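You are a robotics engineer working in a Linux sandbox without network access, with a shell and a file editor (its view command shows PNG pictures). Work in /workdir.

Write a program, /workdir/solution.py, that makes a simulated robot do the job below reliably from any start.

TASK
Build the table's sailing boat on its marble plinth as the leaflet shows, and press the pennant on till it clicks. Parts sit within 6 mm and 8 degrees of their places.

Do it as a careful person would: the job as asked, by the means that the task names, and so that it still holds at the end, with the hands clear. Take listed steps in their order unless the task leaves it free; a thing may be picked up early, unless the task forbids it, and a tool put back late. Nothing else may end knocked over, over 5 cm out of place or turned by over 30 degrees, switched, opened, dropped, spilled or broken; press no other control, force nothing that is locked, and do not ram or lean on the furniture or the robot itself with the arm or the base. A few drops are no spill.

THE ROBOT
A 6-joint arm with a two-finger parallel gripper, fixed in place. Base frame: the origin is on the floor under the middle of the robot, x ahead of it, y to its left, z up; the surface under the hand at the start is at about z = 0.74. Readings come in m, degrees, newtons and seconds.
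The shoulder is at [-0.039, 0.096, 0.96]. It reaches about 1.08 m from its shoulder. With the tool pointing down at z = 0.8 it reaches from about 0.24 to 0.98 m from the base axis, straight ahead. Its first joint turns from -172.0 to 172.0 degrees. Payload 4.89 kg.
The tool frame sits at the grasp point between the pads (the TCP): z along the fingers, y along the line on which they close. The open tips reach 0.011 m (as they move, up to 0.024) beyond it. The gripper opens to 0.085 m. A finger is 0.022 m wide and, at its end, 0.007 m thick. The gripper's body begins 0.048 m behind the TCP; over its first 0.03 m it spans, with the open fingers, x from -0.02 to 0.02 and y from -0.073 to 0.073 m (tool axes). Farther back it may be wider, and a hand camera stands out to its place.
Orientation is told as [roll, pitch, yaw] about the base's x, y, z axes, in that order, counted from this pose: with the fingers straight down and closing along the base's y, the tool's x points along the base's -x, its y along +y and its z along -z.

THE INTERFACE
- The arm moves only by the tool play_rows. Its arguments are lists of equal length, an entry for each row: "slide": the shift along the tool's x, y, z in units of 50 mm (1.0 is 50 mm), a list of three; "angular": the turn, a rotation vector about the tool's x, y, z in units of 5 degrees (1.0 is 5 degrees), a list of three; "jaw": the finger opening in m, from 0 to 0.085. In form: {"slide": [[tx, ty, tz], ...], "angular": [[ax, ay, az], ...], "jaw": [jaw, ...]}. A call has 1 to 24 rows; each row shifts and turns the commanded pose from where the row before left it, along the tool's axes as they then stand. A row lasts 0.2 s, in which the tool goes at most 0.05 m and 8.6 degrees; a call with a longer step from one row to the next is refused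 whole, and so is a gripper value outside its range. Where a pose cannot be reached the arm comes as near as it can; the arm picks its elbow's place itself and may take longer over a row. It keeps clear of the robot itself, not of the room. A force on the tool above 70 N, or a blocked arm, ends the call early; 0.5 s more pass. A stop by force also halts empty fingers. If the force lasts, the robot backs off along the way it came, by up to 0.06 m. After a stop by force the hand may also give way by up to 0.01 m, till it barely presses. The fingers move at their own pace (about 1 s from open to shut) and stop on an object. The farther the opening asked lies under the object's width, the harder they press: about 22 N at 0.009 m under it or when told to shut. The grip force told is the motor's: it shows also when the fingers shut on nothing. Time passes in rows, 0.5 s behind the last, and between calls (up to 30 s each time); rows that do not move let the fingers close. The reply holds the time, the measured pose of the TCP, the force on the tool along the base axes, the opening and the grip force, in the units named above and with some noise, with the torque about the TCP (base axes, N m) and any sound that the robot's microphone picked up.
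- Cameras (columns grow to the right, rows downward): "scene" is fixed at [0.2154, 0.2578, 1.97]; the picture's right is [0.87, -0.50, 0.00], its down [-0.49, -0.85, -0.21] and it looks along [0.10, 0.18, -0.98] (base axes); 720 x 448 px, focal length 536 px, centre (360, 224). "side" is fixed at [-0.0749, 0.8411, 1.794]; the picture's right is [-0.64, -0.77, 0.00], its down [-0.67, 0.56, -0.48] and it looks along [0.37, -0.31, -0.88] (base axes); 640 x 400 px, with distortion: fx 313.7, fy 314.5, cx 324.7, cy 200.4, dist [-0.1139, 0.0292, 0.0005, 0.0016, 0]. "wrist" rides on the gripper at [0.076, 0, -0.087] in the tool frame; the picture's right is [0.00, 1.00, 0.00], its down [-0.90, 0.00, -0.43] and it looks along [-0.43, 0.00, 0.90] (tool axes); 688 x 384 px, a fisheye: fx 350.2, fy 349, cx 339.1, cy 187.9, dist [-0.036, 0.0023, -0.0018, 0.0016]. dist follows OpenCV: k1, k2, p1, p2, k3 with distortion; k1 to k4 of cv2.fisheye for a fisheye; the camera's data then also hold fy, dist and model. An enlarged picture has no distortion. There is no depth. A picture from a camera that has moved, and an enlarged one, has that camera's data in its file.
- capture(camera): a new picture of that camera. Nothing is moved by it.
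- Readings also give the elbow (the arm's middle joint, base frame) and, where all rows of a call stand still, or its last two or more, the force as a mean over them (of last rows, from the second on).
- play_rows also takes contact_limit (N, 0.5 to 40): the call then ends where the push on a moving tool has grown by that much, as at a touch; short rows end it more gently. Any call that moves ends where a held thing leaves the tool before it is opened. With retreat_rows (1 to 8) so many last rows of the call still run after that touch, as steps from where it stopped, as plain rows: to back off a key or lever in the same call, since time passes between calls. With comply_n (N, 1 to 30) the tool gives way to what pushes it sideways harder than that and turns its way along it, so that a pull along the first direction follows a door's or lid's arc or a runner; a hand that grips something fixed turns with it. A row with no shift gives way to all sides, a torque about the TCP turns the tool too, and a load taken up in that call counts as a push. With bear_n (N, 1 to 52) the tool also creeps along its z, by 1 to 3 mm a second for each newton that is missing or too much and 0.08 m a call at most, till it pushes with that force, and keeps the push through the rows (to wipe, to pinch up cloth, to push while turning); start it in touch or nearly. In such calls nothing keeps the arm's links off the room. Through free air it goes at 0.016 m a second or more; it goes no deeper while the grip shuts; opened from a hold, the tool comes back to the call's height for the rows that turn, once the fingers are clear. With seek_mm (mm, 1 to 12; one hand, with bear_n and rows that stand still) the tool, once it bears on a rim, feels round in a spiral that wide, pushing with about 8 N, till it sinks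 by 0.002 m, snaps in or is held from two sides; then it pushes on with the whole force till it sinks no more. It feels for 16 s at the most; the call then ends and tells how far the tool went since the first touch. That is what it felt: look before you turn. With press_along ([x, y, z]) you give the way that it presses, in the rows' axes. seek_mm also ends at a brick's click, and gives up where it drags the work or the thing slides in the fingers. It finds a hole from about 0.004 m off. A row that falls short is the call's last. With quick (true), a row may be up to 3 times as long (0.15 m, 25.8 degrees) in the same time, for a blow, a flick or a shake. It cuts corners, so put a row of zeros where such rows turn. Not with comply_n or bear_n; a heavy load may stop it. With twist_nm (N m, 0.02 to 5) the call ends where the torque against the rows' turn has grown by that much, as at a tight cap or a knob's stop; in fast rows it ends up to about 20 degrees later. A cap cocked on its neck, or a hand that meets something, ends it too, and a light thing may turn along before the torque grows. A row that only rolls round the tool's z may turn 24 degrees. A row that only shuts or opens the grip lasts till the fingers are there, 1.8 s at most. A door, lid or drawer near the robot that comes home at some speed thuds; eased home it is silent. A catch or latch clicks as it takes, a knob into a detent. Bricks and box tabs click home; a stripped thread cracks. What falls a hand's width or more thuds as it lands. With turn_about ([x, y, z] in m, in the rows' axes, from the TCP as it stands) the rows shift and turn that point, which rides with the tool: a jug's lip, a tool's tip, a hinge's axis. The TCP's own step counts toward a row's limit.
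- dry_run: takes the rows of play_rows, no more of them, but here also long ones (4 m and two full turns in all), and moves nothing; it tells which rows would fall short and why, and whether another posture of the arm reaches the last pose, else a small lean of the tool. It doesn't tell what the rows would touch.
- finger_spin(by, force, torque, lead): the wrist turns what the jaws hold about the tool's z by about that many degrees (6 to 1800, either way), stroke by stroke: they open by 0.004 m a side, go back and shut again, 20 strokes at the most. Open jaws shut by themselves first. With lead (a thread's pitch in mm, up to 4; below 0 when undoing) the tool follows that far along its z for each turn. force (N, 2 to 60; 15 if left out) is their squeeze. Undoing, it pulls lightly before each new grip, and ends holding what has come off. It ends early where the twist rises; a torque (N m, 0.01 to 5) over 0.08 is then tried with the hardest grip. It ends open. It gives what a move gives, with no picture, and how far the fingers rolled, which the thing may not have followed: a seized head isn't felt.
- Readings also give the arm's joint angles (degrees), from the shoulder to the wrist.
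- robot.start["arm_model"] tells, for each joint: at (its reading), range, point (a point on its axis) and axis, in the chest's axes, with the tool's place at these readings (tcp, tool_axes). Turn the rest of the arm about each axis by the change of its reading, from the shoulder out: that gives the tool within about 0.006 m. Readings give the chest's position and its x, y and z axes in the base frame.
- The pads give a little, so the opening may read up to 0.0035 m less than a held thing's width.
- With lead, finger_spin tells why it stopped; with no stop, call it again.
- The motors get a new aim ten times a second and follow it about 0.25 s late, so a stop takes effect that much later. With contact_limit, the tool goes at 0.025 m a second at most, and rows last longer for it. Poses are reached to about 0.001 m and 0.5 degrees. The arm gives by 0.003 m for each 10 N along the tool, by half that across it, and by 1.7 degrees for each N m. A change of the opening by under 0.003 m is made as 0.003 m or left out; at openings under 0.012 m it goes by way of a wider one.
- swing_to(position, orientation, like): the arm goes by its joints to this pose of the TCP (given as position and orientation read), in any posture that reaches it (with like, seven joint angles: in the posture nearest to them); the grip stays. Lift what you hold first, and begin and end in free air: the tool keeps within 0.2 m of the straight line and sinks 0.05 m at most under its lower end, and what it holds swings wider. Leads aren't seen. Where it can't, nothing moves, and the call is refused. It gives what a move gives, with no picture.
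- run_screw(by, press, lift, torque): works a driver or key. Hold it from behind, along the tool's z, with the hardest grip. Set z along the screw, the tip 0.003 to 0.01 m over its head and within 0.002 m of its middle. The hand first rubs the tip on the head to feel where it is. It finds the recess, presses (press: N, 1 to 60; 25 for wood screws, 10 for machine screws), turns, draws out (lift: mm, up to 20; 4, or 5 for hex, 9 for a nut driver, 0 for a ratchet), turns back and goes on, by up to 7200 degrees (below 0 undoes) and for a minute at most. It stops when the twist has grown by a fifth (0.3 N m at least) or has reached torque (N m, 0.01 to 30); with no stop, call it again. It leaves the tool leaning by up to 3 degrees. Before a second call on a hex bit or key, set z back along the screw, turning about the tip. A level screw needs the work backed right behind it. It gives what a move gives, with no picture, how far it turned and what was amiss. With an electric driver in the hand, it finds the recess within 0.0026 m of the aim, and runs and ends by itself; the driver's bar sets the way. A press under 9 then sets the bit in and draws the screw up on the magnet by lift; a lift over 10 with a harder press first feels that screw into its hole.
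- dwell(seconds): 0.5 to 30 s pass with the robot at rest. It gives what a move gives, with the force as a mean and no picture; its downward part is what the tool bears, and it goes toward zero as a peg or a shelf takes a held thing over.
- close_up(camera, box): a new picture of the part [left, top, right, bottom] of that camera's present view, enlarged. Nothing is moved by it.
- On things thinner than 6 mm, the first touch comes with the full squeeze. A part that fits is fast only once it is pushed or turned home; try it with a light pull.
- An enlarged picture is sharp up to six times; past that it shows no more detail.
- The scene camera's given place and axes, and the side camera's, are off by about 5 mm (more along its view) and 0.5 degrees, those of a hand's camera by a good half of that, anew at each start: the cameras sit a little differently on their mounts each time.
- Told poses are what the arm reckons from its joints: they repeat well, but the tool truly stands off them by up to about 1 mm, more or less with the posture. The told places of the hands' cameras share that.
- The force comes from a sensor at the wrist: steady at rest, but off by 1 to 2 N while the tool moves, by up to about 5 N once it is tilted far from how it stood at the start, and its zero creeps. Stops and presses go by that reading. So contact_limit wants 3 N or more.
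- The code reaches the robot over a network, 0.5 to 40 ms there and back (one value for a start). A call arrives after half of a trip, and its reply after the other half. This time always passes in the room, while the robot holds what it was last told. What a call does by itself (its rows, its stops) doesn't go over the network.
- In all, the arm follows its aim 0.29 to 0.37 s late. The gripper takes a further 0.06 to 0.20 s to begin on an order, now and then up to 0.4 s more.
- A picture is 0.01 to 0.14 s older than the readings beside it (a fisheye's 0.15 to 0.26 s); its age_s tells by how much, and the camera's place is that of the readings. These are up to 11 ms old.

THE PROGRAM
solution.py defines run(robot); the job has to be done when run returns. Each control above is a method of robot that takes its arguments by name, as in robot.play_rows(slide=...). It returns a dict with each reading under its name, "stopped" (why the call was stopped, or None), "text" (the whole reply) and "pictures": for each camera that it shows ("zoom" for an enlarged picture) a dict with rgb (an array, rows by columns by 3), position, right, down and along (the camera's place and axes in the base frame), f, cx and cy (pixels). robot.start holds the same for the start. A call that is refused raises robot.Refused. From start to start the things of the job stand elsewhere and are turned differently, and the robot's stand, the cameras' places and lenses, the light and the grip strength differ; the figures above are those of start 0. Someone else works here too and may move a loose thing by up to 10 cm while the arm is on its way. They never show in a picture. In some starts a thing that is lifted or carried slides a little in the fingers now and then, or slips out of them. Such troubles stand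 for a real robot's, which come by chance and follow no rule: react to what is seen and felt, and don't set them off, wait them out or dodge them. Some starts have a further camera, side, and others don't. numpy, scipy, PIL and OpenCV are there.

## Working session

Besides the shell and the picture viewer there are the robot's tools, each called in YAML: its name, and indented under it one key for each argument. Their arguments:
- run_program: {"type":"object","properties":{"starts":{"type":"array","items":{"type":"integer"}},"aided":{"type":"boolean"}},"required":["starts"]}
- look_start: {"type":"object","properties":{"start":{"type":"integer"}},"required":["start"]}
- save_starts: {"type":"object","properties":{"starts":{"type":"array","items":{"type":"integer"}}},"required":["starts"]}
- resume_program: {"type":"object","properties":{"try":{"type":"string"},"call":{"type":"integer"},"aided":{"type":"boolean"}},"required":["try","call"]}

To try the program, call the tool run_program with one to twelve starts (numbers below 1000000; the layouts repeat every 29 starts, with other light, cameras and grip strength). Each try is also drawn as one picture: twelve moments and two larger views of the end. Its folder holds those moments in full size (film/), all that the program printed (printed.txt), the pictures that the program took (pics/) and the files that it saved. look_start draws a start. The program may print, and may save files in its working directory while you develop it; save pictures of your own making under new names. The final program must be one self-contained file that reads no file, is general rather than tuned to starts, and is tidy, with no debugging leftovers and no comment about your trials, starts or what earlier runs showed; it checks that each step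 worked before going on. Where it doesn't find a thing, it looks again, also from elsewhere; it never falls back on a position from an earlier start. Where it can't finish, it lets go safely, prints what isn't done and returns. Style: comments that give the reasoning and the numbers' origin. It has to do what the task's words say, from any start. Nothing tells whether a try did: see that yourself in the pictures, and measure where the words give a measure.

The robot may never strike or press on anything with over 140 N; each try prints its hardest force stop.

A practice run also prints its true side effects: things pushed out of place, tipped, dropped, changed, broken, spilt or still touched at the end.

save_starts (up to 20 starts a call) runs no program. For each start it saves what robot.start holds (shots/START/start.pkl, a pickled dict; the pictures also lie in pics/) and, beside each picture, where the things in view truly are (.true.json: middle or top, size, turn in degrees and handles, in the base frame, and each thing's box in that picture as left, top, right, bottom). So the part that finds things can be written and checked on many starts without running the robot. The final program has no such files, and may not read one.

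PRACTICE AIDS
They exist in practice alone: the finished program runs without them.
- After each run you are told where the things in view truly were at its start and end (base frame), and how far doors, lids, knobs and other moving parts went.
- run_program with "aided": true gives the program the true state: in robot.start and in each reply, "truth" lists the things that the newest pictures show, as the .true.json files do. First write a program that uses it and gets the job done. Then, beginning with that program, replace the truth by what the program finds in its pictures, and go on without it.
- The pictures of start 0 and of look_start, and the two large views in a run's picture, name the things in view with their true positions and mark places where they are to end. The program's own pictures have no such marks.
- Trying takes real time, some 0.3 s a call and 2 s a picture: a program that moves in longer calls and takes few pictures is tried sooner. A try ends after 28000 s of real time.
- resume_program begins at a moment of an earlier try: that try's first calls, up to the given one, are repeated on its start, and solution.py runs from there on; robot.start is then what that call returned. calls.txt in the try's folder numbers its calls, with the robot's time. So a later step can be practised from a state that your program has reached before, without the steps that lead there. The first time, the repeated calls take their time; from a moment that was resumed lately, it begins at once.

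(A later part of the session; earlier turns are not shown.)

```bash
cd /workdir; ls; wc -l src/*.py; cat src/75_scout.py
```

```text
build.sh
corpus.pk
dev
lg.sh
log.txt
mont.py
pics
runs
shots
sm.sh
solution.py
src
src_016
start0
v
    27 src/00_head.py
    78 src/10_geometry.py
   144 src/20_shapes.py
   115 src/25_parts.py
    25 src/30_hand.py
    93 src/32_arm_model.py
   342 src/40_fit.py
   184 src/45_search.py
   164 src/50_room.py
   151 src/55_arm.py
   133 src/60_world.py
   310 src/65_holds.py
   207 src/70_eyes.py
   280 src/75_scout.py
   381 src/80_builder.py
  2634 total
# --------------------------------------------------------------------------- finding things

PRESENT = 0.15        # a thing scores 0.25 to 0.75 where it is, and under 0.15 elsewhere
LOOSE_PARTS = ("hull", "cabin", "lifebuoy", "rudder", "wheel")
ASLANT = (55, 125, 235, 305)      # headings, from the bow, that show a part's lean both ways


def yaw_step(shape):
    return 6 if shape.radius > 0.08 else 15


def lying(name, shift, yaw):
    """The spreads for a thing on a flat. A part may rock by 1 mm; the plinth and blocks cannot."""
    rise = 1.0 if name in STEPS else 0.05
    tilt = np.degrees(rise / 1000 / SHAPES[name].radius)
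    return spreads((shift, shift, rise / 2), (tilt, tilt, yaw))


def best_of(fits, enough=np.inf):
    """The best of some fits; the rest is not worked out once one is good enough."""
    best = None
    for one in fits:
        if best is None or one.merit > best.merit + 0.05:       # the earlier ones are likelier
            best = one
        if best.merit > enough:
            break
    return best


def right_way_round(best, twins):
    """Of a fit and those of its twins, the one that explains clearly the most borders.

    The least difference is a peg's hole, with 22 to 28 mm of border; half of that has to show.
    """
    return max([best, *twins], key=lambda one: one.proof + 0.012 * (one is best))


class Scout:
    """Finds the things, and keeps their places in the world up to date."""

    def __init__(self, eyes):
        self.eyes, self.arm, self.world = eyes, eyes.arm, eyes.world

    def company(self, name):
        """A thing's shape with all that rides on it, and the other bodies."""
        return self.world.assembly(name), self.world.bodies(self.world.family(name))

    def candidates(self, picture, name, count=3):
        """The likeliest places of a thing in a wide picture, the best one first."""
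        shape, others = self.company(name)
        evidence = Evidence(picture, others, shape.radius, picture.eye[2] - TABLE)
        found = []
        for pixel in evidence.spots(shape, 6):
            # A part that has fallen may lie on top of whatever is known to stand there.
            reach = evidence.picture.trace([pixel], others if name in STEPS else [])[0][0]
            flat = max(TABLE, picture.eye[2] + reach * evidence.picture.rays([pixel])[0, 2])
            middle = flat + apply(RESTS[name][0], shape.middle)[2]
            x, y, _ = evidence.picture.at_height([pixel], middle)[0]
            found += evidence.search(shape, RESTS[name], np.array([x, y, flat]),
                                     0.6 * shape.radius, yaw_step(shape))
        if shape.radius < 0.08:
            return leading(found, shape, count, apart=180)
        fits = [fit([picture], shape, place, spreads((10, 10, 0.1), (0.01, 0.01, 5)), others, 0.016)
                for place in leading(found, shape, count)]
        fits.sort(key=lambda one: -one.support - evidence.presence(shape, one.place)[0])
        return [one.place for one in fits]

    def best_fit(self, name, pictures, evidences, found, spread):
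        """Fits the leading guesses; returns the best fit, or None if none is borne out."""
        shape, others = self.company(name)

        def fitted(guess):
            return fit(pictures, shape, guess, spread, others, min(0.012, shape.radius / 6))

        def merit(one):
            presence = np.mean([evidence.presence(shape, one.place)[0] for evidence in evidences])
            # Glare, or wood behind wood, lowers the presence; a fine outline makes up for that.
            total = one.support + presence
            return total - 2 * (not one.sound or (presence < PRESENT and total < 0.85))

        best = max(map(fitted, leading(found, shape, 5)), key=merit)
        best = right_way_round(best, [fitted(best.place @ twin) for twin in TWINS.get(name, [])])
        return best if merit(best) > 0 else None

    def identify(self, name, guess):
        """Looks at a likely place from close by: does the thing lie there, and how?"""
        shape, others = self.company(name)
        self.world.set(name, guess)
        points, spot = apply(guess, shape.cloud), apply(guess, shape.middle)
        pictures, evidences = [], []

        def look(*how):
            pictures.append(self.eyes.view(points, others, *how))
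            distance = np.linalg.norm(spot - pictures[-1].eye)
            evidences.append(Evidence(pictures[-1], others, shape.radius, distance))

        look(0.03)
        ground = self.world.ground(spot + 0.005 * UP, self.world.family(name))
        found = evidences[0].search(shape, RESTS[name], ground, 0.03, yaw_step(shape))
        best = self.best_fit(name, pictures, evidences, found, lying(name, 5, 8))
        if name in STEPS and (best.doubt > SOME_DOUBT if best else evidences[0].shows_paint(shape)):
            # It may lean on something or lie on it; a second side tells how high it is.
            look(0.04, [heading(pictures[0].camera) - 90 + side for side in (-110, 110)], 15)
            found = search_in_space(evidences, shape, spot + 0.015 * UP, 0.04)
            found += [(np.inf, best.place)] if best else []
            best = self.best_fit(name, pictures, evidences, found, spreads(6, 15)) or best
        if best:
            self.world.set(name, best.place)
        return best is not None

    def wide_pictures(self):
        """Ever new pictures of the table: with the arm on either side, then from the hand."""
        for aside in self.eyes.aside_poses():
            self.arm.go(Room(self.world.bodies()), aside)
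            yield self.eyes.overview()
        for x, y in product((0, -0.3, 0.3), (0, -0.2, 0.2)):
            patch = box((x - 0.13, x + 0.13), (y - 0.1, y + 0.1), (0,))
            points = apply(self.world.places["plinth"], patch)
            yield self.eyes.view(points, self.world.bodies(), 0.04)

    def find(self, name, first=()):
        """Looks for a thing in the given pictures, then in new ones, till it is identified."""
        tried = []
        for picture in chain(first, self.wide_pictures()):
            for guess in self.candidates(picture, name):
                spot = apply(guess, SHAPES[name].middle)
                if sum(np.linalg.norm(spot - other) < 0.015 for other in tried) < 2:
                    tried.append(spot)
                    if self.identify(name, guess):
                        return
        raise Hopeless(f"the {name} is nowhere to be seen")

    def refit(self, name, pictures, width=0.004, rises=(0,), twins=()):
        """Fits a thing where it is thought to be, and notes its place if the fit is sound."""
        shape, place, others = SHAPES[name], self.world.places[name], self.world.bodies([name])
        if self.world.berths[name] and name != "hull":        # it can only rock in its hole
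            swing = np.degrees(0.002 / min(shape.radius, 0.06))
            spread, frame = spreads((1, 1, 2 if len(rises) > 1 else 1), swing), place
        else:
            spread, frame = lying(name, 2, 3), None

        def fits(guesses):
            return (fit(pictures, shape, guess, spread, others, width, frame) for guess in guesses)

        best = best_of(fits(shifted(place, rise * UP) for rise in rises), 0.45)
        best = right_way_round(best, fits(best.place @ twin for twin in twins))
        if best.sound:
            self.world.set(name, best.place)
        return best

    def measure(self, name, sides=1, width=0.004):
        """Refits a thing in new views. It may sit higher or lower on its peg than was thought."""
        place, others = self.world.places[name], self.world.bodies([name])
        points = apply(place, SHAPES[name].cloud)
        headings, pictures = [heading(place) + yaw for yaw in ASLANT], []
        for _ in range(sides):
            pictures.append(self.eyes.view(points, others, 0.012, headings, 15))
            used = heading(pictures[-1].camera) - 90
            headings = [one for one in headings if np.cos(np.radians(one - used)) < 0.1]
        rises = (0, 0.005, 0.01, -0.005, 0.016) if self.world.berths[name] else (0,)
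        twins = TWINS[name] if name == "cabin" else ()        # it fits its peg either way round
        return self.refit(name, pictures, width, rises, twins).sound

    def confirm(self, name):
        """Makes sure how a part stands. All else is aimed from the hull, so it gets two views."""
        if not self.measure(name, 2 if name == "hull" else 1):
            self.relocate(name)

    def relocate(self, name):
        """Finds a thing that a picture did not show as expected: first from two other sides."""
        if self.measure(name, 2, 0.008):
            return
        # It may have been moved together with what it rides on.
        base, stayed = name, self.world.places[name]
        while self.world.berths[base]:
            base = self.world.berths[base].carrier
        if base != name:
            if not self.measure(base, 2, 0.008):
                self.find(base)
            moved = difference(stayed, self.world.places[name])[0] > 0.002
            if moved and self.measure(name, 2, 0.008):
                return
        if not self.identify(name, stayed):
            self.find(name)

    def refresh(self):
        """Checks in an overview that nothing has been moved, and finds what has."""
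        picture = self.eyes.overview()
        evidence = Evidence(picture, [(SHAPES["leaflet"], self.world.places["leaflet"])], 0.02, 1.0)
        loose = [name for name, berth in self.world.berths.items()
                 if not berth and name != "leaflet"]
        for name in loose:
            shape, others = self.company(name)
            place = self.world.places[name]
            score, seen = evidence.presence(shape, place)
            seen *= in_sight(picture.eye, some(apply(place, shape.cloud)), others)
            if seen > 0.7 and score < PRESENT and not self.measure(name):
                self.find(name, [picture])

    def roughly(self, name, guess, picture, others):
        """A large thing's place to a few millimetres, before the hand's camera is calibrated."""
        shape, spot = SHAPES[name], guess[:3, 3]
        evidence = Evidence(picture, others, shape.radius, np.linalg.norm(spot - picture.eye))
        best = leading(evidence.search(shape, RESTS[name], spot, 0.04, yaw_step(shape)), shape, 1)
        return fit([picture], shape, best[0], lying(name, 8, 5), others, 0.012).place

    def look_into_block(self, guess):
        """Tells which block stands at a place, and which way round, by the parts that it holds."""
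        plain = SHAPES["sail block"]
        others = self.world.bodies(SPARE_X)
        room_taken = apply(guess, box(*zip(plain.low, (*plain.high[:2], SKY - TABLE))))
        outward = min((heading(guess) + yaw for yaw in (90, 270)),
                      key=lambda yaw: -turn("z", yaw)[:2, 0] @ guess[:2, 3])
        picture = self.eyes.view(room_taken, [], 0.02, [outward], 15, SKY)
        place = self.roughly("sail block", guess, picture, others)
        evidence = Evidence(picture, [*others, (plain, place)], 0.05,
                            np.linalg.norm(place[:3, 3] - picture.eye))

        def merit(option):
            return np.mean([evidence.presence(SHAPES[part], option[1] @ berth.offset, 4)[0]
                            for part, berth in STOWED.items() if berth.carrier == option[0]])

        *_, second, best = sorted(product(SPARE_X, (place, place @ turn("z", 180))), key=merit)
        if merit(best) - merit(second) < 0.2:         # the true one leads by 0.4 or more
            raise Trouble("a block is not where the overview showed it")
        return *best, picture

    def calibrate_wrist(self):
        """Finds how the hand's camera sits, and the plinth's exact place, from four sides."""
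        shape, others = self.company("plinth")
        guess = self.world.places["plinth"]
        first = self.eyes.view(apply(guess, shape.cloud), others, 0.03)
        place = self.roughly("plinth", guess, first, others)
        points = apply(place, shape.cloud)
        pictures = [self.eyes.view(points, others, 0.015, [heading(place) + yaw], lean)
                    for yaw, lean in ((60, 15), (120, -15), (240, 15), (300, -15))]
        # The task gives about 3 mm and 0.3 degrees for the camera, and 1 mm for the arm.
        fix, plinth = calibrate(pictures, [(shape, place)], spreads(3, 0.4), lying("plinth", 6, 2))
        if plinth.support < 0.6:      # views that agree bear out 0.85 of the outline or more
            raise Trouble("the views of the plinth do not agree")
        self.eyes.wrist_fix = fix
        # The name plate and the thick peg tell the bow from the stern.
        either = [fit(pictures, shape, place, spreads(0.2, 0.05), others, 0.001)
                  for place in (plinth.place, plinth.place @ turn("z", 180))]
        self.world.set("plinth", max(either, key=lambda one: one.support).place)

    def survey(self, aside):
        """Finds everything on the table. The hand stays high till the masts are known."""
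        world, eyes = self.world, self.eyes
        self.arm.go(Room(world.bodies(), SKY), aside)
        world.places.clear()
        world.berths.clear()
        overview = eyes.overview(new_outline=True)
        for name in ("leaflet", "plinth", *SPARE_X, "hull"):
            world.set(name, self.candidates(overview, name)[0])
        rough = dict(world.places)

        blocks = [self.look_into_block(rough[name]) for name in SPARE_X]
        if blocks[0][0] == blocks[1][0]:
            raise Trouble("the two blocks cannot be told apart")
        for block, place, _ in blocks:
            world.set(block, place)
        for part, berth in STOWED.items():
            world.set(part, world.place_of(berth))
        self.calibrate_wrist()
        for block, _, picture in blocks:
            for name in world.family(block):
                self.refit(name, [picture.seen_from(picture.mount @ eyes.wrist_fix)], 0.008)

        # The plinth and the blocks are now known well enough to tell how the scene camera hangs.
        anchors = [(SHAPES[name], world.places[name]) for name in ("plinth", *SPARE_X)]
        overview.mount = shifted(overview.camera, (world.places["plinth"] - rough["plinth"])[:3, 3])
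        calibrate([overview], anchors, spreads(15, 0.7))
        eyes.scene.camera = overview.camera
        for name in ("leaflet", *LOOSE_PARTS):
            world.set(name, self.candidates(overview, name)[0])
        for name in LOOSE_PARTS:
            self.find(name, [overview])
```

```bash
cd /workdir; cat src/70_eyes.py; cat build.sh
```

```text
# --------------------------------------------------------------------------- taking pictures

SKY = TABLE + 0.22            # above the tallest mast in its block
FOLDED = (3, 95, 98, 90)      # joints two to five for a hand drawn in, 0.35 m over the table
WOODEN = [PAINT[paint] for paint in ("wood", "pine", "brass", "orange")]


def some(points, count=40):
    """An even sample of a cloud."""
    return points[::max(1, len(points) // count)]


def cheapest(options, extra):
    """Of (cost, option) pairs, the option that is cheapest with its extra cost; or None.

    The extra costs take long to work out, so they are asked for only while they can matter.
    """
    best = np.inf, None
    for cost, option in sorted(options, key=itemgetter(0)):
        if cost >= best[0]:
            break
        best = min(best, (cost + extra(option), option), key=itemgetter(0))
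    return best[1]


def plainly_seen(eye, points, screens, behind):
    """The share of the points that no screen hides, and that have no wood behind them."""
    rays = unit(points - eye)
    free = trace(eye, rays, screens)[0] > np.linalg.norm(points - eye, axis=1) - 0.002
    return float(np.mean(free & ~np.isin(trace(eye, rays, behind)[3], WOODEN)))


class Eyes:
    """Takes pictures, and brings the arm to where a camera sees what is wanted."""

    def __init__(self, arm, world):
        self.arm, self.world = arm, world
        self.lenses = arm.robot.start["pictures"]
        self.wrist_fix = np.eye(4)        # how the hand's camera sits off its told pose
        self.scene = Picture(self.lenses["scene"])        # keeps the scene camera's true pose
        self.scene.hidden = arm_mask(self.scene, arm.joints)
        self.table_pixels = None
        self.outline_table(self.scene)

    def outline_table(self, picture):
        self.table_pixels = table_outline(picture)
        self.world.cloth = picture.at_height(self.table_pixels, TABLE)[:, :2].astype(np.float32)

    def from_above(self, data):
        picture = Picture(data, self.arm.tool, self.arm.width).seen_from(self.scene.camera)
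        picture.hidden = arm_mask(picture, self.arm.joints)
        return picture

    def overview(self, new_outline=False):
        """A picture of the scene camera, in which all but the table top is masked."""
        self.arm.rest()
        picture = self.from_above(self.arm.robot.capture(camera="scene")["pictures"]["scene"])
        picture.hand += self.arm.carried(self.arm.tool)
        if new_outline:
            self.outline_table(picture)
        table = cv2.fillConvexPoly(np.zeros(picture.hidden.shape, np.uint8), self.table_pixels, 1)
        picture.hidden |= table == 0
        return picture

    def aside_poses(self):
        """Two poses that keep the arm out of the scene camera's way, the nearer one first."""
        moments = cv2.moments(self.world.cloth)
        x, y = np.array([moments["m10"], moments["m01"]]) / moments["m00"] - SHOULDER[:2]
        now = self.arm.joints
        # The hand stands 15 degrees left of the upper arm, so it comes 60 degrees to either side.
        bases = np.degrees(np.arctan2(y, x)) + (-80, 45)
        bases = np.clip(bases, JOINT_LOW[0] + 1, JOINT_HIGH[0] - 1)
        return [posture([base, *FOLDED, np.clip(now[5], -160, 160)])[0]
                for base in sorted(bases, key=lambda base: abs(base - now[0]))]

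    def enlarge(self, camera, pixels, border):
        """The data of an enlarged, square picture round some pixels of a camera's view."""
        size = np.array(self.lenses[camera]["rgb"].shape[1::-1])
        pixels = np.clip(pixels, 0, size)
        half = np.ptp(pixels, axis=0).max() / 2 + border
        half = np.clip(half, size.max() / 12, size.min() / 2 - 1)       # sixfold is the sharpest
        middle = np.clip((pixels.min(0) + pixels.max(0)) / 2, half + 0.5, size - half - 0.5)
        corners = np.r_[middle - half, middle + half].tolist()
        self.arm.rest()
        return self.arm.robot.close_up(camera=camera, box=corners)["pictures"]["zoom"]

    def close_up(self, points, margin=0.01):
        """An enlarged picture from the hand of the points, as far as its camera sees them."""
        lens = self.lenses["wrist"]
        local = apply(inverse(self.arm.tool @ CAMERA), points)
        off_axis = np.arctan2(np.hypot(local[:, 0], local[:, 1]), local[:, 2])[:, None]
        pixels = unit(local[:, :2]) * lens["f"] * off_axis * (1 + lens["dist"][0] * off_axis ** 2)
        data = self.enlarge("wrist", pixels + (lens["cx"], lens["cy"]),
                            margin * lens["f"] / np.median(local[:, 2]))
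        picture = Picture(data, self.arm.tool, self.arm.width)
        picture.cloth = self.world.cloth
        return picture.seen_from(picture.mount @ self.wrist_fix)

    def close_up_from_above(self, points):
        picture = self.from_above(self.enlarge("scene", self.scene.project(points), 15))
        picture.play = 0.002      # its pose was found at the table's level, and the arm errs too
        return picture

    def move(self, options, extra, gap, floor=TABLE):
        """Goes to the cheapest of some (cost, tool pose) pairs that leaves the given gap."""
        arm, room = self.arm, Room(self.world.bodies(), floor)
        load = arm.load

        def free(joints):
            if arm.part:
                return room.gap(joints, arm.width, load) > gap
            return room.gap(joints, OPEN) > gap and room.finger_gap(joints, 0, OPEN) > gap / 3

        reachable = [(cost + 0.5 * travel(arm.joints, joints), (tool, joints))
                     for cost, tool in options if (joints := joints_for(tool)) is not None]
        best = cheapest(reachable, lambda option: extra(*option) if free(option[1]) else np.inf)
        if best is None:
            raise Trouble("the arm finds no place to look from")
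        arm.go(room, best[0])

    def view(self, points, others, margin=0.01, headings=None, lean=0, floor=TABLE):
        """Goes to where the hand's camera sees the points past the other bodies, and looks.

        The look is to have one of the `headings`, and the hand about the given `lean`; the camera
        looks 25.5 degrees flatter than the hand leans.
        """
        middle = (points.min(0) + points.max(0)) / 2
        # The picture spans 31 degrees to each side, and the fingers reach 0.13 m past the camera.
        distance = max(0.19, 2.0 * (np.linalg.norm(points - middle, axis=1).max() + margin))
        hand = hand_shape(round((self.arm.width if self.arm.part else OPEN) * 1000))
        options = []
        for yaw, tilt, more in product(range(0, 360, 15), (-15, 0, 15, 30), (0, 0.05, 0.12, 0.2)):
            astray = np.abs((yaw - np.array(headings or yaw) + 180) % 360 - 180).min()
            options.append(((astray + abs(tilt - lean)) / 40 + more / 0.1,
                            pose(middle) @ turn("z", yaw) @ turn("y", 180 - tilt)
                            @ pose(-apply(CAMERA, (0, 0, distance + more)))))

        def hidden(tool, _):
            eye = apply(tool, CAMERA[:3, 3])
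            screens = [*others, (hand, tool), *self.arm.carried(tool)]
            return (5 - 4 * in_sight(eye, some(points), screens)
                    - plainly_seen(eye, some(points), [], others))

        self.move(options, hidden, 0.028, floor)
        picture = self.close_up(points, margin)
        picture.hand += self.arm.carried(self.arm.tool)
        return picture

    def view_berth(self, hover, mouth, carrier):
        """A picture from beside a berth, of the held part and of the hole or peg it is to meet.

        Right over the berth the part would hide the hole, and wood does not show before wood.
        """
        arm, bodies = self.arm, self.world.bodies()
        hand, others = hand_shape(round(arm.width * 1000)), self.world.bodies([carrier])
        load = arm.load
        heights = apply(hover, load)[:, 2]
        foot = some(load[heights < heights.min() + 0.02])

        def unclear(tool, _):
            camera = tool @ CAMERA
            local = apply(inverse(camera), mouth)
            framed = np.mean(np.all(np.abs(local[:, :2]) < local[:, 2:] * (0.8, 0.5), axis=1))
            screens = [*others, (hand, tool), *arm.carried(tool)]
            return 0.3 * (2 - plainly_seen(camera[:3, 3], apply(tool, foot), [], bodies)
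                          - framed * plainly_seen(camera[:3, 3], some(mouth), screens, others))

        self.move([(up + out, shifted(hover, out * turn("z", yaw)[:3, 0] + up * UP))
                   for up, out, yaw in product((0, 0.02, 0.05, 0.1, 0.16), (0.03, 0.05, 0.08, 0.12),
                                               range(0, 360, 30))], unclear, 0.012)
        return self.close_up(np.vstack([apply(arm.tool, load), mouth]))

    def view_held(self):
        """Pictures of the held part from both cameras.

        The hand's camera sees a flat part edge on, and cannot tell how far it has slid or swung
        between the pads. So the hand leans aside till the scene camera sees the part's side.
        It stays well over the table, and each new call looks from a new angle.
        """
        arm, bodies, eye = self.arm, self.world.bodies(), self.scene.eye
        hand, load = hand_shape(round(arm.width * 1000)), some(arm.load, 80)

        def unclear(tool, joints):
            points = apply(tool, load)
            rays = unit(points - eye)
            middles, radii = arm_cover(joints)
            passes = np.linalg.norm(np.cross(middles - eye, rays[:, None]), axis=2)
            on_cloth = [cv2.pointPolygonTest(self.table_pixels, pixel, True) > 15
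                        for pixel in self.scene.project(points).tolist()]
            share = np.mean(np.all(passes > radii, axis=1) & on_cloth)
            return 2 - (1.5 * share * plainly_seen(eye, points, [(hand, tool)], bodies)
                        + 0.5 * plainly_seen(apply(tool, CAMERA[:3, 3]), points, [], bodies))

        options = []
        for x, y, z, yaw, lean in product((-0.2, -0.1, 0, 0.1, 0.2), (-0.2, -0.1, 0, 0.1, 0.2),
                                          (0.16, 0.26), range(0, 360, 30), (-60, -45, 45, 60)):
            tool = (pose(self.world.places["plinth"][:3, 3] + (x, y, z))
                    @ turn("z", yaw) @ turn("x", 180 + lean))
            if difference(tool, arm.tool)[1] > 40:
                edgewise = 1 - abs(tool[:3, 1] @ unit(tool[:3, 3] - eye))
                near_edge = max(0, 0.25 - self.world.on_cloth(tool[:3, 3]))
                options.append((edgewise + 5 * near_edge, tool))
        self.move(options, unclear, 0.025)
        points = apply(arm.tool, arm.load)
        return [self.close_up(points), self.close_up_from_above(points)]


#!/bin/bash
# build.sh            -> final solution.py
# build.sh dev [state.pkl] -> with logging hooks (and a resumed world)
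cd /workdir
cat src/*.py > solution.py
if [ "$1" = dev ]; then
  cat dev/hooks.py >> solution.py
  echo "DROP = [$DROP]; LAY = [$LAY]" >> solution.py
  if [ -n "$2" ]; then python -c "import pickle,sys;b=open('$2','rb').read();print('RESUME =',b);print('resume at call',pickle.loads(b)[-1],file=sys.stderr)" >> solution.py; else echo "RESUME = None" >> solution.py; fi
fi
python -c "import solution"
```

```bash
cd /workdir; cat src/80_builder.py
```

```text
# --------------------------------------------------------------------------- building

BACK = pose((0, 0, -APPROACH))
PADS = pose((0, 0, 0.012))        # about where the pads bear on a part, in the tool frame
ROLLING = ("lifebuoy", "mizzen", "main sail", "pennant")
HOVER = 0.01                      # how far a part stays over its peg or hole till it is lowered
# Where to try, in mm, if a part lands on the rim. A chamfer takes up about 1.2 mm.
NUDGES = [[(0, 0, 0), *[radius * turn("z", yaw)[:3, 0] for yaw in range(first, 360, step)]]
          for radius, first, step in ((1.3, 0, 90), (1.5, 45, 90), (2.6, 0, 45))]


class Builder:
    """Takes the parts and puts them in their places, looking before and after each move."""

    def __init__(self, robot):
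        self.arm, self.world = Arm(robot), World()
        self.eyes = Eyes(self.arm, self.world)
        self.scout = Scout(self.eyes)
        self.target = None        # the berth that the held part is going to
        self.pinch = None         # the hold in which it was picked
        self.unladen = None       # the force on the tool just before a grip
        self.failed_holds = {name: [] for name in STEPS}
        self.shoves = []          # the tool's poses at the start of each push so far

    def carry_to(self, tool):
        self.arm.go(Room(self.world.bodies()), tool)

    def pick(self, name):
        """Takes a part in a hold that suits its next berth, and lifts it clear."""
        arm, world = self.arm, self.world
        if world.family(name) != [name]:
            raise Hopeless(f"the {name} is out of place, with other parts on it")
        planner, source = Planner(world, name, self.failed_holds[name]), world.berth_now(name)
        route = planner.route(source)
        if route is None:
            self.shove(name, planner)
            raise Trouble(f"no hold reached the {name} where it lay")
        index, self.target = route
        hold, width = planner.tools[index], planner.widths[index]
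        opening = planner.visit(source, hold, width)[1]
        self.failed_holds[name].append(hold)
        arm.go(Room(world.bodies()), source.offset @ hold @ BACK, opening)

        # Someone may have moved the part while the arm was on its way.
        picture = self.eyes.close_up(apply(source.offset, SHAPES[name].cloud))
        if self.scout.refit(name, [picture]).doubt > MUCH_DOUBT:
            self.scout.relocate(name)
            raise Trouble(f"the {name} was not as it had been seen")
        source = world.berth_now(name)
        if not Planner(world, name).serves(source, hold, width):
            raise Trouble(f"the {name} needs another hold")

        mishap = self.grasp(source.offset @ hold, width) or self.lift(name, source.entry + 0.02)
        if mishap:
            self.let_go(opening)
            self.scout.relocate(name)
            raise Trouble(f"{mishap} at the {name}")
        self.failed_holds[name].pop()
        arm.part, arm.hold, self.pinch = name, hold, hold
        world.forget(name)

    def shove(self, name, planner):
        """Pushes a part out of a tight spot, and looks how it lies then."""
        arm, world = self.arm, self.world
        plan = None if world.berths[name] else planner.shove(self.shoves)
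        if plan:
            tool, shift = plan
            self.shoves.append(tool)
            arm.go(Room(world.bodies()), tool @ BACK, 0)
            if not arm.straight(tool, 0.003, contact_limit=4):
                arm.slide(shift, 0.003, contact_limit=5)
                world.set(name, shifted(world.places[name], (arm.tool - tool)[:3, 3] * 0.8))
                arm.slide(-0.2 * shift)
            arm.straight(arm.aim @ BACK, 0.008)
        self.scout.relocate(name)

    def grasp(self, tool, width):
        """Brings the fingers round a part, ready to stop at a touch. Returns any mishap."""
        arm = self.arm
        arm.reach(tool @ BACK, 0.02, 0.001)
        stopped = (arm.straight(tool @ pose((0, 0, -0.012)), 0.005, contact_limit=5)
                   or arm.straight(tool, 0.002, contact_limit=5))
        if not stopped:
            arm.reach(tool)
        elif difference(arm.tool, tool)[0] < 0.003:       # the tips have brushed the table
            arm.slide(0.001 * UP)
        else:
            return "the fingers met something"
        self.unladen = arm.feel()
        arm.grip(0)
        return "the grip failed" if abs(arm.width - width) > 0.0045 else None     # pads give 3.5 mm

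    def lift(self, name, height):
        """Lifts what is gripped, and weighs it on the way. Returns any mishap."""
        # The hull weighs 2.4 N and the other parts under 0.6 N. A tenon that jams would take its
        # block along, which takes 2.5 N to tip.
        arm, most = self.arm, 2.1 if self.world.berths[name] and name != "hull" else 4.5
        down, width = arm.aim, arm.width
        for rise in (0.008, height):
            stopped = arm.straight(shifted(down, rise * UP), 0.004)
            if arm.width < max(EMPTY, width - 0.005):
                return "the fingers slipped off"
            if stopped or (self.unladen - arm.feel())[2] > most:
                arm.straight(down, 0.002, contact_limit=8)
                return "something stuck"
        return None

    def let_go(self, opening):
        """Opens the fingers and draws them back along the way that they came."""
        self.arm.grip(opening)
        self.arm.part = None
        self.arm.straight(self.arm.aim @ BACK, 0.008)

    def squared_hold(self):
        """The hold without the tilts and shifts that flat pads do not allow: these are errors."""
        pinch, hold = self.pinch, self.arm.hold
        if self.arm.part in ROLLING:
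            roll = heading(hold @ turn("z", 90)) - heading(pinch @ turn("z", 90))
            pinch = turn("z", roll) @ pinch
        slide = as_step(inverse(pinch @ PADS) @ hold @ PADS) * (1, 0, 1, 0, 1, 0)
        return pinch @ PADS @ nudge(slide) @ inverse(PADS)

    def fit_in_hand(self, pictures, spread, width, slides=(np.eye(4),)):
        """Fits the held part, starting from its hold with each of some slides between the pads."""
        arm, name, pads = self.arm, self.arm.part, self.arm.tool @ PADS

        def fits(places):
            for place in places:
                yield fit(pictures, SHAPES[name], place, spread, self.world.bodies(), width, pads)

        square = inverse(self.squared_hold() @ PADS)
        first, *others = [pads @ slide @ square for slide in slides]
        best = best_of(fits([first, arm.held_place, *others]), 0.5)
        # A round part rolls between the pads, and a fit may then take one face of its thin sail or
        # flag for the other.
        rolled = [best.place @ turn("z", side * roll)
                  for roll in (3, 7, 13, 22, 35) for side in (-1, 1)]
        return best_of(chain([best], fits(rolled if name in ROLLING else [])), 0.5)

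    def hover_pose(self):
        seated = self.world.place_of(self.target) @ self.arm.hold
        return shifted(seated, (self.target.entry + HOVER) * UP)

    def take_aim(self, most_doubt):
        """Looks at the part and its berth in one picture, so that the arm's errors cancel.

        Returns whether both are about as they were thought to be.
        """
        arm, world, carrier = self.arm, self.world, self.target.carrier
        mouth = apply(world.place_of(self.target), SHAPES[arm.part].cloud)
        if carrier:
            points = apply(world.places[carrier], SHAPES[carrier].cloud)
            mouth = points[cKDTree(mouth).query(points)[0] < 0.008]
        picture = self.eyes.view_berth(self.hover_pose(), mouth, carrier)

        # As the pads close, a part may turn a little between them, and a round one may roll.
        held = self.fit_in_hand([picture], spreads((1, 0.5, 1), (3, 1.5, 5)), 0.004)
        pads = arm.tool @ PADS
        x, _, z, _, swing, _ = as_step(inverse(pads) @ held.place @ inverse(arm.held_place) @ pads)
        if held.doubt > most_doubt or np.hypot(x, z) > 0.0018 or abs(np.degrees(swing)) > 2.5:
            return False
        arm.hold = inverse(held.place) @ arm.tool
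        if not carrier:
            return True

        place, rocks = world.places[carrier], carrier in WITH_TENON
        spread = spreads(1.5, 0.7 if rocks else (0.05, 0.05, 0.2))
        others = [*world.bodies([carrier]), *arm.carried(arm.tool)]
        seen = fit([picture], SHAPES[carrier], place, spread, others, 0.005,
                   place if rocks else None)
        if seen.support < GOOD_FIT and seen.doubt > most_doubt + 0.25:
            self.scout.relocate(carrier)
            return False
        world.set(carrier, seen.place)
        return True

    def study(self):
        """Finds how the part has slid in the fingers, and a berth that suits the new hold."""
        arm = self.arm
        slides = [pose((x, 0, z)) @ turn("y", swing)
                  for swing in (0, -8, 8, -18, 18, -32, 32, -55, 55)
                  for x, z in ((0, 0), (0, 0.008), (-0.008, 0.003), (0.008, 0.003))]
        spread = spreads((4, 0.5, 4), (3, 6, 6))
        for _ in range(3):
            best = self.fit_in_hand(self.eyes.view_held(), spread, 0.008, slides)
            if best.sound:
                break
        else:
            return False
        arm.hold = inverse(best.place) @ arm.tool
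        planner = Planner(self.world, arm.part)
        if not planner.serves(self.target, arm.hold, arm.width):
            self.target = planner.fallback(arm.hold, arm.width)
        return self.target is not None

    def lower(self, nudges):
        """Lowers the part by feel. Returns whether it is down; if not, it is drawn out again."""
        arm, berth = self.arm, self.target
        place = self.world.place_of(berth)
        spare = Planner(self.world, arm.part).tip_height(berth, arm.hold, arm.width)
        lowest = max(-0.004, 0.0007 - spare)
        stages = [(place, berth.entry, lowest)]
        if berth in STEPS["main sail"]:       # the cabin's hole may lie 2 mm off the deck's
            cabin, deck = pose(self.world.places["cabin"][:3, 3], place[:3, :3]), TENON / 1000
            stages = [(cabin, berth.entry, deck + 0.004), (place, deck, lowest)]
        self.carry_to(self.hover_pose())
        if all(self.enter(*stage, nudges) for stage in stages):
            return True
        height = (arm.tool - place @ arm.hold)[:3, 3] @ place[:3, 2]
        arm.slide((berth.entry + HOVER - height) * place[:3, 2], 0.002)
        return False

    def enter(self, place, rim, lowest, nudges):
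        """Takes the held part past a rim and down to `lowest`; both are heights over its place."""
        arm = self.arm
        axis, seated = place[:3, 2] if rim else UP, place @ arm.hold
        foot = apply(inverse(arm.hold), SHAPES[arm.part].low * UP)

        def height():
            return (arm.tool - seated)[:3, 3] @ axis

        for aside in nudges:
            above = place[:3, :3] @ aside / 1000 + (rim + 0.003) * axis
            arm.reach(shifted(seated, above), 0.004, point=foot)
            # A stop comes 0.25 s late, so 1 mm rows add some 3 N to the limit. The second,
            # firmer push lets a chamfer bend the arm the rest of the way aside.
            for limit in (4, 7):
                arm.slide((lowest - height()) * axis, 0.001, contact_limit=limit)
                arm.check_held()
                if height() < max(lowest, 0) + 0.002 or not rim:
                    return True
            if height() < rim - 0.004:        # in the hole: either nearly down, or askew
                return height() < min(0.007, rim / 3)
            arm.slide((rim + 0.003 - height()) * axis, 0.002)
        return False

    def put(self):
        """Brings the held part to its berth, or to another if it has slid far in the fingers."""
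        self.arm.check_held()
        patterns = list(NUDGES)
        for attempt in range(7):
            if not patterns or (attempt > 0 and not self.study()):
                break
            # A part that has just been studied is trusted more: the hand may see little of it.
            most_doubt = 0.5 + 0.1 * attempt if attempt else 0.35
            if self.take_aim(most_doubt) and self.lower(patterns.pop(0)):
                return self.release()
        return self.lay_down()

    def release(self):
        """Lets go of a part at its berth, and looks how it has come to stand."""
        arm, name = self.arm, self.arm.part
        opening = Planner(self.world, name).visit(self.target, arm.hold, arm.width)[1]
        self.let_go(opening or openings(arm.width)[1])
        self.world.set(name, self.world.place_of(self.target))
        self.scout.confirm(name)

    def lay_down(self):
        """Lays a part whose hold is unknown or useless on a free spot, by feel.

        The hand leans so that the part has least to fall: a mast that topples jumps far.
        """
        arm, name, room = self.arm, self.arm.part, Room(self.world.bodies())
        spot, opening, load = self.world.free_spot(name), OPEN, arm.load
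        depth = 0.02 + SHAPES[name].radius / 2        # the part may hang lower than is thought
        options = []
        for yaw, lean in product(range(0, 360, 30), (0, -30, 30, -55, 55)):
            tool = turn("z", yaw) @ turn("y", 180 + lean)
            points = apply(tool, load)
            fall = points[:, 2].mean() - min(points[:, 2].min(), box_heights(tool, 0).min() - 0.003)
            options.append((20 * fall, shifted(tool, spot - points.mean(0) + (fall + depth) * UP)))

        def blocked(tool, _):
            joints = joints_for(shifted(tool, -depth * UP))
            return 0 if joints is not None and room.gap(joints, OPEN) > 0.002 else np.inf

        try:
            self.eyes.move(options, blocked, 0.012)
        except Trouble:
            if not arm.part:
                raise
            # It is hemmed in where it was picked, so it goes back there.
            spot, opening = self.world.ground(arm.held_place[:3, 3]), openings(arm.width)[1]
            depth = box_heights(arm.aim, arm.width).min() - TABLE - 0.002
        arm.slide(-depth * UP, 0.002, contact_limit=3.5)
        self.let_go(opening)
        if not self.scout.identify(name, pose(spot) @ RESTS[name][0]):
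            self.world.forget(name)

    def build(self, name):
        """Does one step of the leaflet, looking again and trying anew when something goes wrong."""
        setbacks = 0      # how often the part has been held up since it was picked
        for _ in range(16):
            try:
                if setbacks > 1 and self.arm.part:
                    self.lay_down()
                if not self.arm.part and name not in self.world.places:
                    self.scout.find(name)
                if self.world.seated(name):
                    return
                self.scout.refresh()
                if not self.arm.part:
                    setbacks = 0
                    self.pick(name)
                self.put()
            except Trouble as trouble:
                setbacks += 1
                print(f"Trying again, as {trouble}.")
        raise Hopeless(f"the {name} would not go in its place")

    def check(self, name, *tolerances):
        """Looks at an earlier step's part again, and puts it right if it has been disturbed."""
        self.scout.confirm(name)
        if not self.world.seated(name, *tolerances):
            self.build(name)

    def press_pennant(self):
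        """Pushes the pennant with the shut fingertips. Returns whether it has clicked."""
        arm = self.arm
        top = self.world.places["pennant"] @ pose((0, 0, SHAPES["pennant"].high[2]))
        above = top @ turn("x", 180) @ pose((0, 0, -0.02 - finger_reach(0)))
        options = [(0, above @ turn("z", yaw)) for yaw in range(0, 360, 30)]
        self.eyes.move(options, lambda *_: 0, 0.003)
        arm.grip(0)
        start, free = arm.aim, arm.feel()
        arm.straight(start @ pose((0, 0, 0.028)), 0.001, contact_limit=4)
        # Each step adds about 4 N, and push fits go home under 30 N at most.
        for _ in range(16):
            if arm.clicked or (arm.feel() - free)[2] > 34:
                break
            arm.straight(arm.aim @ pose((0, 0, 0.0015)), 0.001)
        arm.straight(start, 0.003)
        return arm.clicked

    def survey(self):
        for aside in 2 * self.eyes.aside_poses():
            try:
                return self.scout.survey(aside)
            except Trouble as trouble:
                print(f"Looking again, as {trouble}.")
        raise Hopeless("the kit cannot be made out")

    def work(self):
        self.survey()
        for name in STEPS:
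            if name == "jib":         # once it stands, the hand cannot get at these any more
                self.check("cabin")
                self.check("lifebuoy")
            if name == "main sail":       # its mast must find the cabin's hole; it then lines it up
                self.check("cabin", 0.006, 8)
            self.arm.clicked = False
            self.build(name)
        for _ in range(3):
            if self.arm.clicked or self.press_pennant():
                break
            self.check("pennant")
        else:
            raise Hopeless("the pennant does not click")
        for name in STEPS:        # the finished boat is only touched if a part is near the limits
            self.check(name, 0.005, 7)

    def retire(self):
        """Lays down whatever is still held, and takes the hand away from the boat."""
        try:
            if self.arm.part:
                self.lay_down()
            floor = TABLE if len(self.world.places) > len(STEPS) else SKY
            self.arm.go(Room(self.world.bodies(), floor), self.eyes.aside_poses()[0])
        except (Trouble, self.arm.robot.Refused) as reason:
            print(f"The arm stays where it is, as {reason}.")


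def run(robot):
    builder = Builder(robot)
    try:
        builder.work()
        print("The boat is built, and its pennant has clicked.")
    except Exception as reason:       # whatever has gone wrong, the hand has to let go safely
        missing = [name for name in STEPS if not builder.world.seated(name)]
        print(f"Not done, as {reason}. Not in place: {', '.join(missing) or 'nothing'}.")
    builder.retire()
```

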